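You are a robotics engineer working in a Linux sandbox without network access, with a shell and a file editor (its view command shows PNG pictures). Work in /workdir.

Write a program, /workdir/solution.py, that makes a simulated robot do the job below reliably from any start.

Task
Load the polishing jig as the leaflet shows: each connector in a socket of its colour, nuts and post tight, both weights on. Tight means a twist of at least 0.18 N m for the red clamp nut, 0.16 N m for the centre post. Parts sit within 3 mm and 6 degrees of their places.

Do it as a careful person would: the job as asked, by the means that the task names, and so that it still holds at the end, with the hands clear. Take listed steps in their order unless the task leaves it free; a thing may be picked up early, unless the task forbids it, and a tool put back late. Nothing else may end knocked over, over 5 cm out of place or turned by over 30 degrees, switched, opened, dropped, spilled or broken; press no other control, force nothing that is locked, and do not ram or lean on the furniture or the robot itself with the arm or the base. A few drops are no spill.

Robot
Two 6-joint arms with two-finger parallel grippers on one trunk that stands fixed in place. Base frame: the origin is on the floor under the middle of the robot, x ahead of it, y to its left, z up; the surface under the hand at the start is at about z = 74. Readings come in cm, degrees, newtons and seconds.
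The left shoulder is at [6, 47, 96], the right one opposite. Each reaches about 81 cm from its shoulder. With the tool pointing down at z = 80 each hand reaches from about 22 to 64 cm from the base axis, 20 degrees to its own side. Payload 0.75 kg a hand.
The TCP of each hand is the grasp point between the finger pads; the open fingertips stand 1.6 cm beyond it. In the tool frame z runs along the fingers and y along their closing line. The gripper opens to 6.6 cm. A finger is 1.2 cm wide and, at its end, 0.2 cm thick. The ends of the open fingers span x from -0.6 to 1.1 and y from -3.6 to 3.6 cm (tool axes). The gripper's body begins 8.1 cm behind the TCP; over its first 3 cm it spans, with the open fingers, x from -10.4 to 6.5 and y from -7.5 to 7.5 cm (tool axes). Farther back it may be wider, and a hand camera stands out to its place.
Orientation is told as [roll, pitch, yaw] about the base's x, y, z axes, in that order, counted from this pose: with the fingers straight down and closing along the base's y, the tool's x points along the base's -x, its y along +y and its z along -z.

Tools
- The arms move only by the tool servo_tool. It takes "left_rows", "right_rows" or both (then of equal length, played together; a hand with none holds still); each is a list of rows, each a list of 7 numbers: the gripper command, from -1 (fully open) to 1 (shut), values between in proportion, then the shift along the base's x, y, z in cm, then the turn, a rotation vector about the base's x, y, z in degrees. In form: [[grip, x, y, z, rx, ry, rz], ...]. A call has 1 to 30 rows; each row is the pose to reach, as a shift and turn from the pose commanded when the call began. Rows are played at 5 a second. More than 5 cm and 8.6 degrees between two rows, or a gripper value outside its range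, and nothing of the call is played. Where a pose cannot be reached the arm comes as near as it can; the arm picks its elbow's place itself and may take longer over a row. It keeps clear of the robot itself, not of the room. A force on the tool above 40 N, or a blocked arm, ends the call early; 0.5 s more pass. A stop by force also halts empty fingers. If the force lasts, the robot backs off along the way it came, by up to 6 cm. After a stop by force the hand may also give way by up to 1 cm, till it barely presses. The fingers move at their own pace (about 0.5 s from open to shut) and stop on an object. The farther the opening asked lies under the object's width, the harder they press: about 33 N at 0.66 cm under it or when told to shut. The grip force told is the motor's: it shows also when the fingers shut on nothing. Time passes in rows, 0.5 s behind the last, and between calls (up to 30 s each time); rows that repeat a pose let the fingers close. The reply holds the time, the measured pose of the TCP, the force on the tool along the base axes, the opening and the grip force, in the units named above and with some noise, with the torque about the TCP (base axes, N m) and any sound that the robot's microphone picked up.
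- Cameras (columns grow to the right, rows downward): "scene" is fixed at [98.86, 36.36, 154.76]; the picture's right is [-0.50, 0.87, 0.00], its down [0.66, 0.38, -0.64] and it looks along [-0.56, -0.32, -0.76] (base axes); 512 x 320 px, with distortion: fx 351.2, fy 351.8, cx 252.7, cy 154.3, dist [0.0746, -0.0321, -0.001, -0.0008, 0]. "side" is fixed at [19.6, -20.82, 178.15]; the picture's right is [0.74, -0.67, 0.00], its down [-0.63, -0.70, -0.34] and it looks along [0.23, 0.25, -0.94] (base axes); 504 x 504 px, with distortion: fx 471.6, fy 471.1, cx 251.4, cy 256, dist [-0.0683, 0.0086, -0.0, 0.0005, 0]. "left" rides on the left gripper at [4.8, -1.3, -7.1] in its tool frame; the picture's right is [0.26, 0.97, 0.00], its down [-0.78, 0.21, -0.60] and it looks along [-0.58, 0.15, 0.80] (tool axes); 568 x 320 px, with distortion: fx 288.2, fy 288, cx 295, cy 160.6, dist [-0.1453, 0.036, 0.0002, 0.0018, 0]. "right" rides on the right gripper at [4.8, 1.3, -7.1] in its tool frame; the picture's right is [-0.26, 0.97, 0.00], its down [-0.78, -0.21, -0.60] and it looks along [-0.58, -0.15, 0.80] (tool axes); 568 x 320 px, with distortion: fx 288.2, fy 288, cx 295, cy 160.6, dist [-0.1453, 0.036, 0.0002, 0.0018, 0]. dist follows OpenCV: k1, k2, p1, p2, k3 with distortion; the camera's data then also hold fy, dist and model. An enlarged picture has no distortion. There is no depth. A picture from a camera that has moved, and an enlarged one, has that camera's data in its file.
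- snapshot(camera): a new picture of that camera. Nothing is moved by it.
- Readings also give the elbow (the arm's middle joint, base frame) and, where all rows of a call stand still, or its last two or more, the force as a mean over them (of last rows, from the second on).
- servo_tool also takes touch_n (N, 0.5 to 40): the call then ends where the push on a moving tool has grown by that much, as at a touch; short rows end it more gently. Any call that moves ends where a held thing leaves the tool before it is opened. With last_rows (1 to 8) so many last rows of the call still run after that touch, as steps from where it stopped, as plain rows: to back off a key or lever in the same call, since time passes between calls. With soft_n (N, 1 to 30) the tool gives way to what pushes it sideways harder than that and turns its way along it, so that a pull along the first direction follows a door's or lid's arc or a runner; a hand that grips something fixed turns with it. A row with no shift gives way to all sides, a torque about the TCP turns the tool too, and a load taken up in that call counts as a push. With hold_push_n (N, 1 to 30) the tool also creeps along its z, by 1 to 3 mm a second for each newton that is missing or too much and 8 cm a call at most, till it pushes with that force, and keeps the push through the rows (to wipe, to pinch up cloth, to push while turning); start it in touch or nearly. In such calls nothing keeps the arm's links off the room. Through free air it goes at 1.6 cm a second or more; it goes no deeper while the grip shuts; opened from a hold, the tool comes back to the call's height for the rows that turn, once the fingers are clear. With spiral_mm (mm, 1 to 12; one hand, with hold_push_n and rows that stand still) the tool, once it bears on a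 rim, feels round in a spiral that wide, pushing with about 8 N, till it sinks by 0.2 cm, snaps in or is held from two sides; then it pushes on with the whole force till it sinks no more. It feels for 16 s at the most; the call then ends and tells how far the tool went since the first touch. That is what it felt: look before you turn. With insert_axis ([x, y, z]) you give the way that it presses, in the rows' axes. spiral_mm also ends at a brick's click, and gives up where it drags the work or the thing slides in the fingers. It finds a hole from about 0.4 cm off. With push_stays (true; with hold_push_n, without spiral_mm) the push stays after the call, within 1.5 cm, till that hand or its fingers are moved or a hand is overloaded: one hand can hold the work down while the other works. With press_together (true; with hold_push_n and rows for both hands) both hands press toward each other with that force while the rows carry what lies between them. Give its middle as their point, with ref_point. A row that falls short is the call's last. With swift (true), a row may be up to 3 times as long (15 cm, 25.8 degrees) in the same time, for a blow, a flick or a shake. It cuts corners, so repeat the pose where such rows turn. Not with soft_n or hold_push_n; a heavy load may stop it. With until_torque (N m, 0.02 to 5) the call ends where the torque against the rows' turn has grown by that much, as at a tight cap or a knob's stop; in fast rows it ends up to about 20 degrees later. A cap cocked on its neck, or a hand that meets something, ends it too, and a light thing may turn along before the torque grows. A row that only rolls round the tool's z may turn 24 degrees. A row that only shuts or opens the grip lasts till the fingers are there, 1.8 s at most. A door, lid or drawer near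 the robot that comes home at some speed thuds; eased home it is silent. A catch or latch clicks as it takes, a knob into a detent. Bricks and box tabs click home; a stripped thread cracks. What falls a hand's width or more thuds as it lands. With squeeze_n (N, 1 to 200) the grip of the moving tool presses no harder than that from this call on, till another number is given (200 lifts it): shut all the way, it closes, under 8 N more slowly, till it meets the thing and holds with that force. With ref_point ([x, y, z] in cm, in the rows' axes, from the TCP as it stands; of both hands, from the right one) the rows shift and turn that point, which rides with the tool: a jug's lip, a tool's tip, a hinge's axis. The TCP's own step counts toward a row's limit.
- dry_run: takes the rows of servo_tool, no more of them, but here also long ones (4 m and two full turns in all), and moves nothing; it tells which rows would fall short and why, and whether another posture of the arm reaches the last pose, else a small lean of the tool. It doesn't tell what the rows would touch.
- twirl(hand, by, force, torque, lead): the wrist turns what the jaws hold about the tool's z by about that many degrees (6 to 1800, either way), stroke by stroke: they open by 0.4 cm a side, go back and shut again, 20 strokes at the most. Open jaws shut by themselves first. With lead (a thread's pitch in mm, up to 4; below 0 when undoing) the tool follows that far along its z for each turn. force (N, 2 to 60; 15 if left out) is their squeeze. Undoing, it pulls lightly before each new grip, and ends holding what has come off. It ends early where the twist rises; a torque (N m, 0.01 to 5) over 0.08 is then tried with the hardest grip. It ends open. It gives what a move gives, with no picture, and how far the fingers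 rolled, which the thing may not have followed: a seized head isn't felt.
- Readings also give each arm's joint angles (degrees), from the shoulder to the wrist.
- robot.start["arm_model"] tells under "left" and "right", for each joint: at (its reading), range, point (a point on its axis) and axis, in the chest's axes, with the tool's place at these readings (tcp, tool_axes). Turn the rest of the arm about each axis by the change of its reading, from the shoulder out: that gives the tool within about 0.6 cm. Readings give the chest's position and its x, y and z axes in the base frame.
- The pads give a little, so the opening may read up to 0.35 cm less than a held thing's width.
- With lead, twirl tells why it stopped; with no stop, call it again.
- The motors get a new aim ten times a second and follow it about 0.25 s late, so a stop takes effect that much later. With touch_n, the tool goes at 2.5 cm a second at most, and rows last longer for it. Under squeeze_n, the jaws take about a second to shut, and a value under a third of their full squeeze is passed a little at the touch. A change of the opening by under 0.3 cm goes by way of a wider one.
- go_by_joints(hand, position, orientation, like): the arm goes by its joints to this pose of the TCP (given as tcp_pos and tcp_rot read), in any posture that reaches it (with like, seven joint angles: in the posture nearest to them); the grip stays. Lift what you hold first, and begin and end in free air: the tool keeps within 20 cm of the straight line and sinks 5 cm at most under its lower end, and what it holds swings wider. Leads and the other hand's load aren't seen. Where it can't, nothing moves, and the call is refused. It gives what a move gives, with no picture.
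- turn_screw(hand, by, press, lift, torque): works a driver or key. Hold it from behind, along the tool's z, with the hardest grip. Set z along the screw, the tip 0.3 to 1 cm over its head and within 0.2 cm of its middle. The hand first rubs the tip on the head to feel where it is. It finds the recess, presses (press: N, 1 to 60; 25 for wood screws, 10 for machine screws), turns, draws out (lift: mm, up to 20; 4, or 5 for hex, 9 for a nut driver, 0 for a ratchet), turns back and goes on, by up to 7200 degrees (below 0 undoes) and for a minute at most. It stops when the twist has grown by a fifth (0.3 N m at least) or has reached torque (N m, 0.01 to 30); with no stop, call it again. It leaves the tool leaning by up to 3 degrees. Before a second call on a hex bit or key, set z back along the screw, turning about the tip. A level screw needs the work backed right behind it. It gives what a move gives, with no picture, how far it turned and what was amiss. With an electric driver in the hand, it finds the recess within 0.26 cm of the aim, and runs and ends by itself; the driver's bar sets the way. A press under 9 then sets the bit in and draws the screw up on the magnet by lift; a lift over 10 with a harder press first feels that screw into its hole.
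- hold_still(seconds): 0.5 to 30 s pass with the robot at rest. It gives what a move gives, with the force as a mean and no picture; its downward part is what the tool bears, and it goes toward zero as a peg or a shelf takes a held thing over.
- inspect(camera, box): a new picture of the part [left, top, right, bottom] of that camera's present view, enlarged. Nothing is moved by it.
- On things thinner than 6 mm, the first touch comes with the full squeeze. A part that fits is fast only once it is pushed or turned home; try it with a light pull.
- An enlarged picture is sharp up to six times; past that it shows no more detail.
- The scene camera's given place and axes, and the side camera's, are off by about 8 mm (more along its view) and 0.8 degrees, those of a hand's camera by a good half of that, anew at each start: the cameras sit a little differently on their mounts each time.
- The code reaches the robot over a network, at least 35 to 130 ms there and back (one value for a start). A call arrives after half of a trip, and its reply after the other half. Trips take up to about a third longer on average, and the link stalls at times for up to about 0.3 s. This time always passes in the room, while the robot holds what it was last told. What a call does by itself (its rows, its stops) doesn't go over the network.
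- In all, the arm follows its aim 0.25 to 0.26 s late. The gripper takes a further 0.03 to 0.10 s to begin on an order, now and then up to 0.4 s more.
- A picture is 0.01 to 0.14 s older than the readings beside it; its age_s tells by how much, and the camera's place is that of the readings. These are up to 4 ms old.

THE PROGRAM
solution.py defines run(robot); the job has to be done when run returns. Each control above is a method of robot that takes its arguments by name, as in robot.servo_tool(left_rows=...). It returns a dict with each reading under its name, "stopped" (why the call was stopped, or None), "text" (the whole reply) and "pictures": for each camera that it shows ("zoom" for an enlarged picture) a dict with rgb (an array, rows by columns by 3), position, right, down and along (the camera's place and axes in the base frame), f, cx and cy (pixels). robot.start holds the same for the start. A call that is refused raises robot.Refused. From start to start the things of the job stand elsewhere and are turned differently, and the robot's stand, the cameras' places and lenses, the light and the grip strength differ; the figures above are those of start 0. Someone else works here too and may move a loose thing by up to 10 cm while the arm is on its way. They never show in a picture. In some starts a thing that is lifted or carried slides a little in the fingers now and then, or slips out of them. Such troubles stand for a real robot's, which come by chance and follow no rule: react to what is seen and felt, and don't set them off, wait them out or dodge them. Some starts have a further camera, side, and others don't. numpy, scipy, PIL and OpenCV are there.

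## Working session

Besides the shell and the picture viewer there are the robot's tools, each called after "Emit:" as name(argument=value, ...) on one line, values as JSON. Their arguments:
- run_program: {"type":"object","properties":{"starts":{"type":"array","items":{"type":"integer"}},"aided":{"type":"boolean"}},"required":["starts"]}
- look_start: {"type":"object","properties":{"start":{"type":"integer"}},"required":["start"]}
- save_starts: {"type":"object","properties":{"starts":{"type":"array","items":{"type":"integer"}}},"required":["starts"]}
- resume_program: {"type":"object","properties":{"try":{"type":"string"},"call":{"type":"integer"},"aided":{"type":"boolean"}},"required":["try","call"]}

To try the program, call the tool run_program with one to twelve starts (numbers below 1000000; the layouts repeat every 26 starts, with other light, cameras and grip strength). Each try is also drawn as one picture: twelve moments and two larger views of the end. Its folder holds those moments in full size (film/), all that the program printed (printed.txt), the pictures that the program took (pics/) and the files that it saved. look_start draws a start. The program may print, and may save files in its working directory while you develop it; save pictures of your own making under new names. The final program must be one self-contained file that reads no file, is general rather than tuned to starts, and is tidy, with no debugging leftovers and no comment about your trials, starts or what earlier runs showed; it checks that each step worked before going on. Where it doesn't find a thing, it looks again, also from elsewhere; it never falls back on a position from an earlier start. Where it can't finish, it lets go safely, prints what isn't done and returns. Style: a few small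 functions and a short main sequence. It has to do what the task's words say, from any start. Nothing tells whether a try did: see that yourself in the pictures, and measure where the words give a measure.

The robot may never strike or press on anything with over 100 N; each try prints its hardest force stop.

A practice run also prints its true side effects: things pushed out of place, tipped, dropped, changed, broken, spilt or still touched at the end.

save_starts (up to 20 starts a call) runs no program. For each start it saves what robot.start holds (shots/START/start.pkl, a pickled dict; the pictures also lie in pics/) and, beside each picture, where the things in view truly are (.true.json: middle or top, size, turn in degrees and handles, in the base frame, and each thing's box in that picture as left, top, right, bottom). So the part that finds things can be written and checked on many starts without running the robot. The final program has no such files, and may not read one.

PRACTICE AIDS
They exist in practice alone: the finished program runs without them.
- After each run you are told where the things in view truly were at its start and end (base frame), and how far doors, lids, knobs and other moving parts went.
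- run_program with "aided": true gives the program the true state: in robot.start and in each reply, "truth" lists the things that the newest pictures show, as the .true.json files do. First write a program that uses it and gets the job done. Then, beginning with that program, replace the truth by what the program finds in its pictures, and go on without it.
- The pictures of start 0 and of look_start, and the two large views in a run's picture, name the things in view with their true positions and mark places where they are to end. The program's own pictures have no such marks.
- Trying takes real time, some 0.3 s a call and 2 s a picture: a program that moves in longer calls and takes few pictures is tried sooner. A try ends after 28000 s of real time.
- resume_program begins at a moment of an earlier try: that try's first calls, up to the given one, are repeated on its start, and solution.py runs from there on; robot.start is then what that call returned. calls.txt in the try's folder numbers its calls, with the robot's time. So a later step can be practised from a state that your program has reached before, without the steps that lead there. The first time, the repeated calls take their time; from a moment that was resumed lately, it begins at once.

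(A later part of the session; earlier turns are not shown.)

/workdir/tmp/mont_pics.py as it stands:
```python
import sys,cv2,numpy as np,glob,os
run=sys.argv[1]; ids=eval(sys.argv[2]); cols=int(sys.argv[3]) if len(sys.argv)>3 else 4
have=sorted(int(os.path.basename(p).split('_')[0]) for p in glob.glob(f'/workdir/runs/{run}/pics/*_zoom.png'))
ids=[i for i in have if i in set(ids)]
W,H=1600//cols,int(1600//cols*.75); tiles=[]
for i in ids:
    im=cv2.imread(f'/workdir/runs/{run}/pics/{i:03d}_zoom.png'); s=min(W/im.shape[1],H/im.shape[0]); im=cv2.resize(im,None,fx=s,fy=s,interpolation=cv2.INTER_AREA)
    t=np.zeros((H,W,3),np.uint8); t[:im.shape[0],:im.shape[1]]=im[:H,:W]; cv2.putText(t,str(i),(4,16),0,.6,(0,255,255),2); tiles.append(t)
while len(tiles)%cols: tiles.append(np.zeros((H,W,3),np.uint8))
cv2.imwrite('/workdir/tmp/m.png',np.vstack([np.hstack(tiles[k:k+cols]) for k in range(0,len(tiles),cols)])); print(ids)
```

View /workdir/runs/039_start176/film.png

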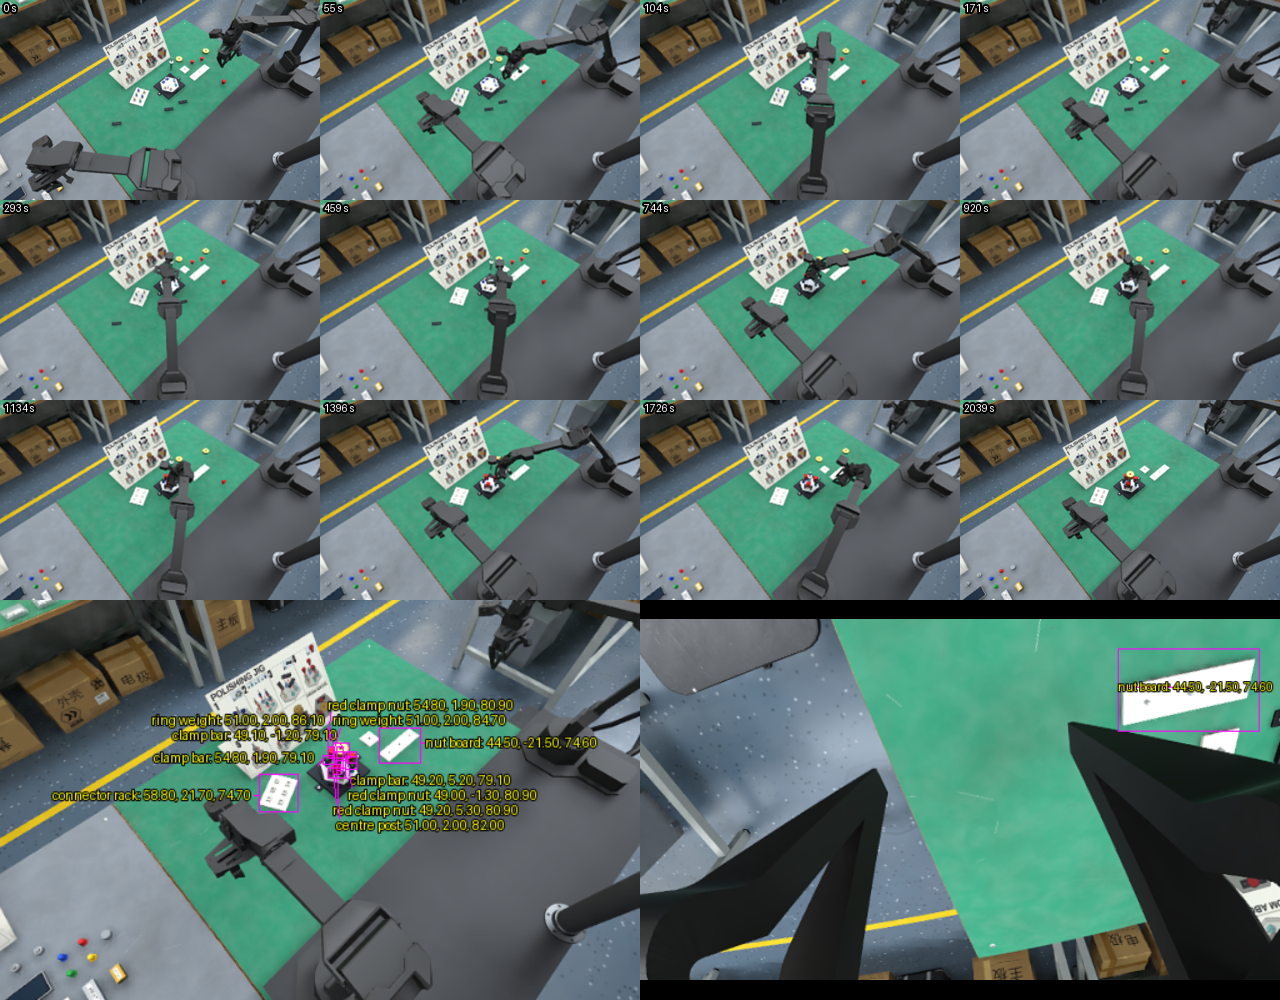

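```bash
cd /workdir; cmp solution.py tmp/final_e.py && cmp solution.py runs/039_start179/solution.py && echo same; grep -nE "open\(|pickle|truth|import os|import sys|start [0-9]|run [0-9]" solution.py; grep -n "print(" solution.py; cat runs/039_start*/printed.txt | sort | uniq -c
```

```text
same
1785:        print(f"The fingers slip on {seat.name} at about {max(peaks):.2f} N m.")
1901:            print(f"Trouble with {seat.name}: {trouble}.")
1927:        print("The jig is loaded.")
1929:        print(f"Stopped: {trouble}. Not done: {', '.join(seat.name for seat in seats) or 'the whole job'}.")
     12 The jig is loaded.
      1 Trouble with the bar on the beige connectors: the part is not where it was.
      1 Trouble with the centre post: the part is not where it was.
      2 Trouble with the nut at the teal connectors: the part is not where it was.
```

```bash
cd /workdir; python3 tmp/mont_pics.py 039_start176 'range(405,470)' 5
```

```text
[405, 418, 419, 426, 427, 428, 432, 434, 439, 444, 446, 447, 448, 456, 457, 467, 468, 469]
```

View /workdir/tmp/m.png

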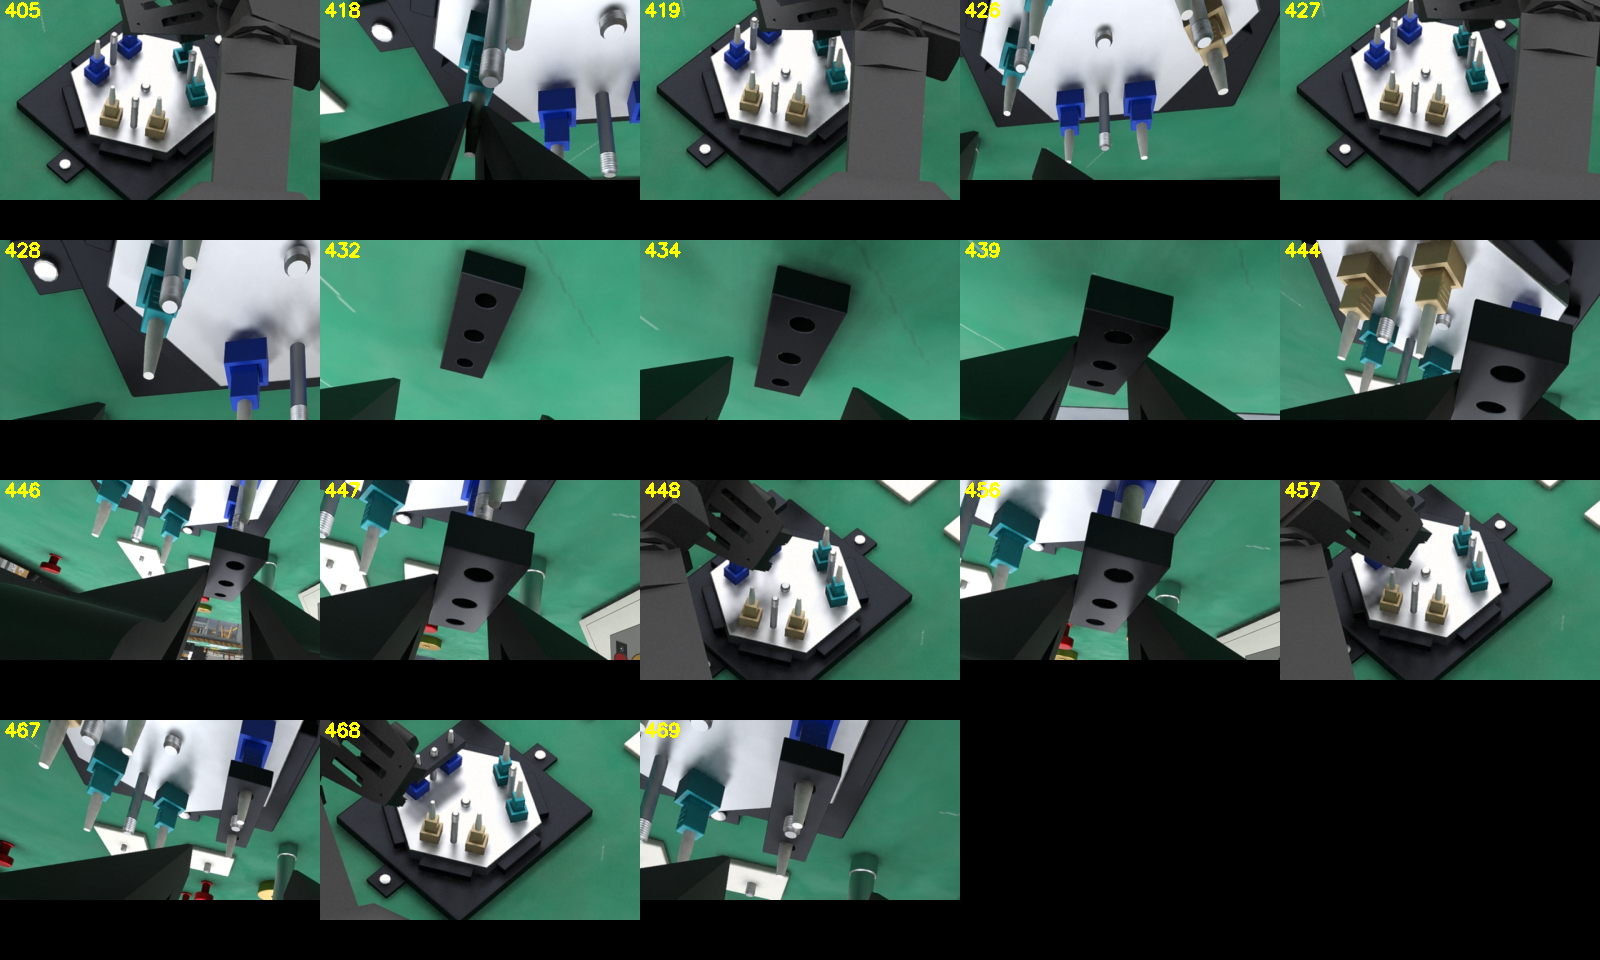

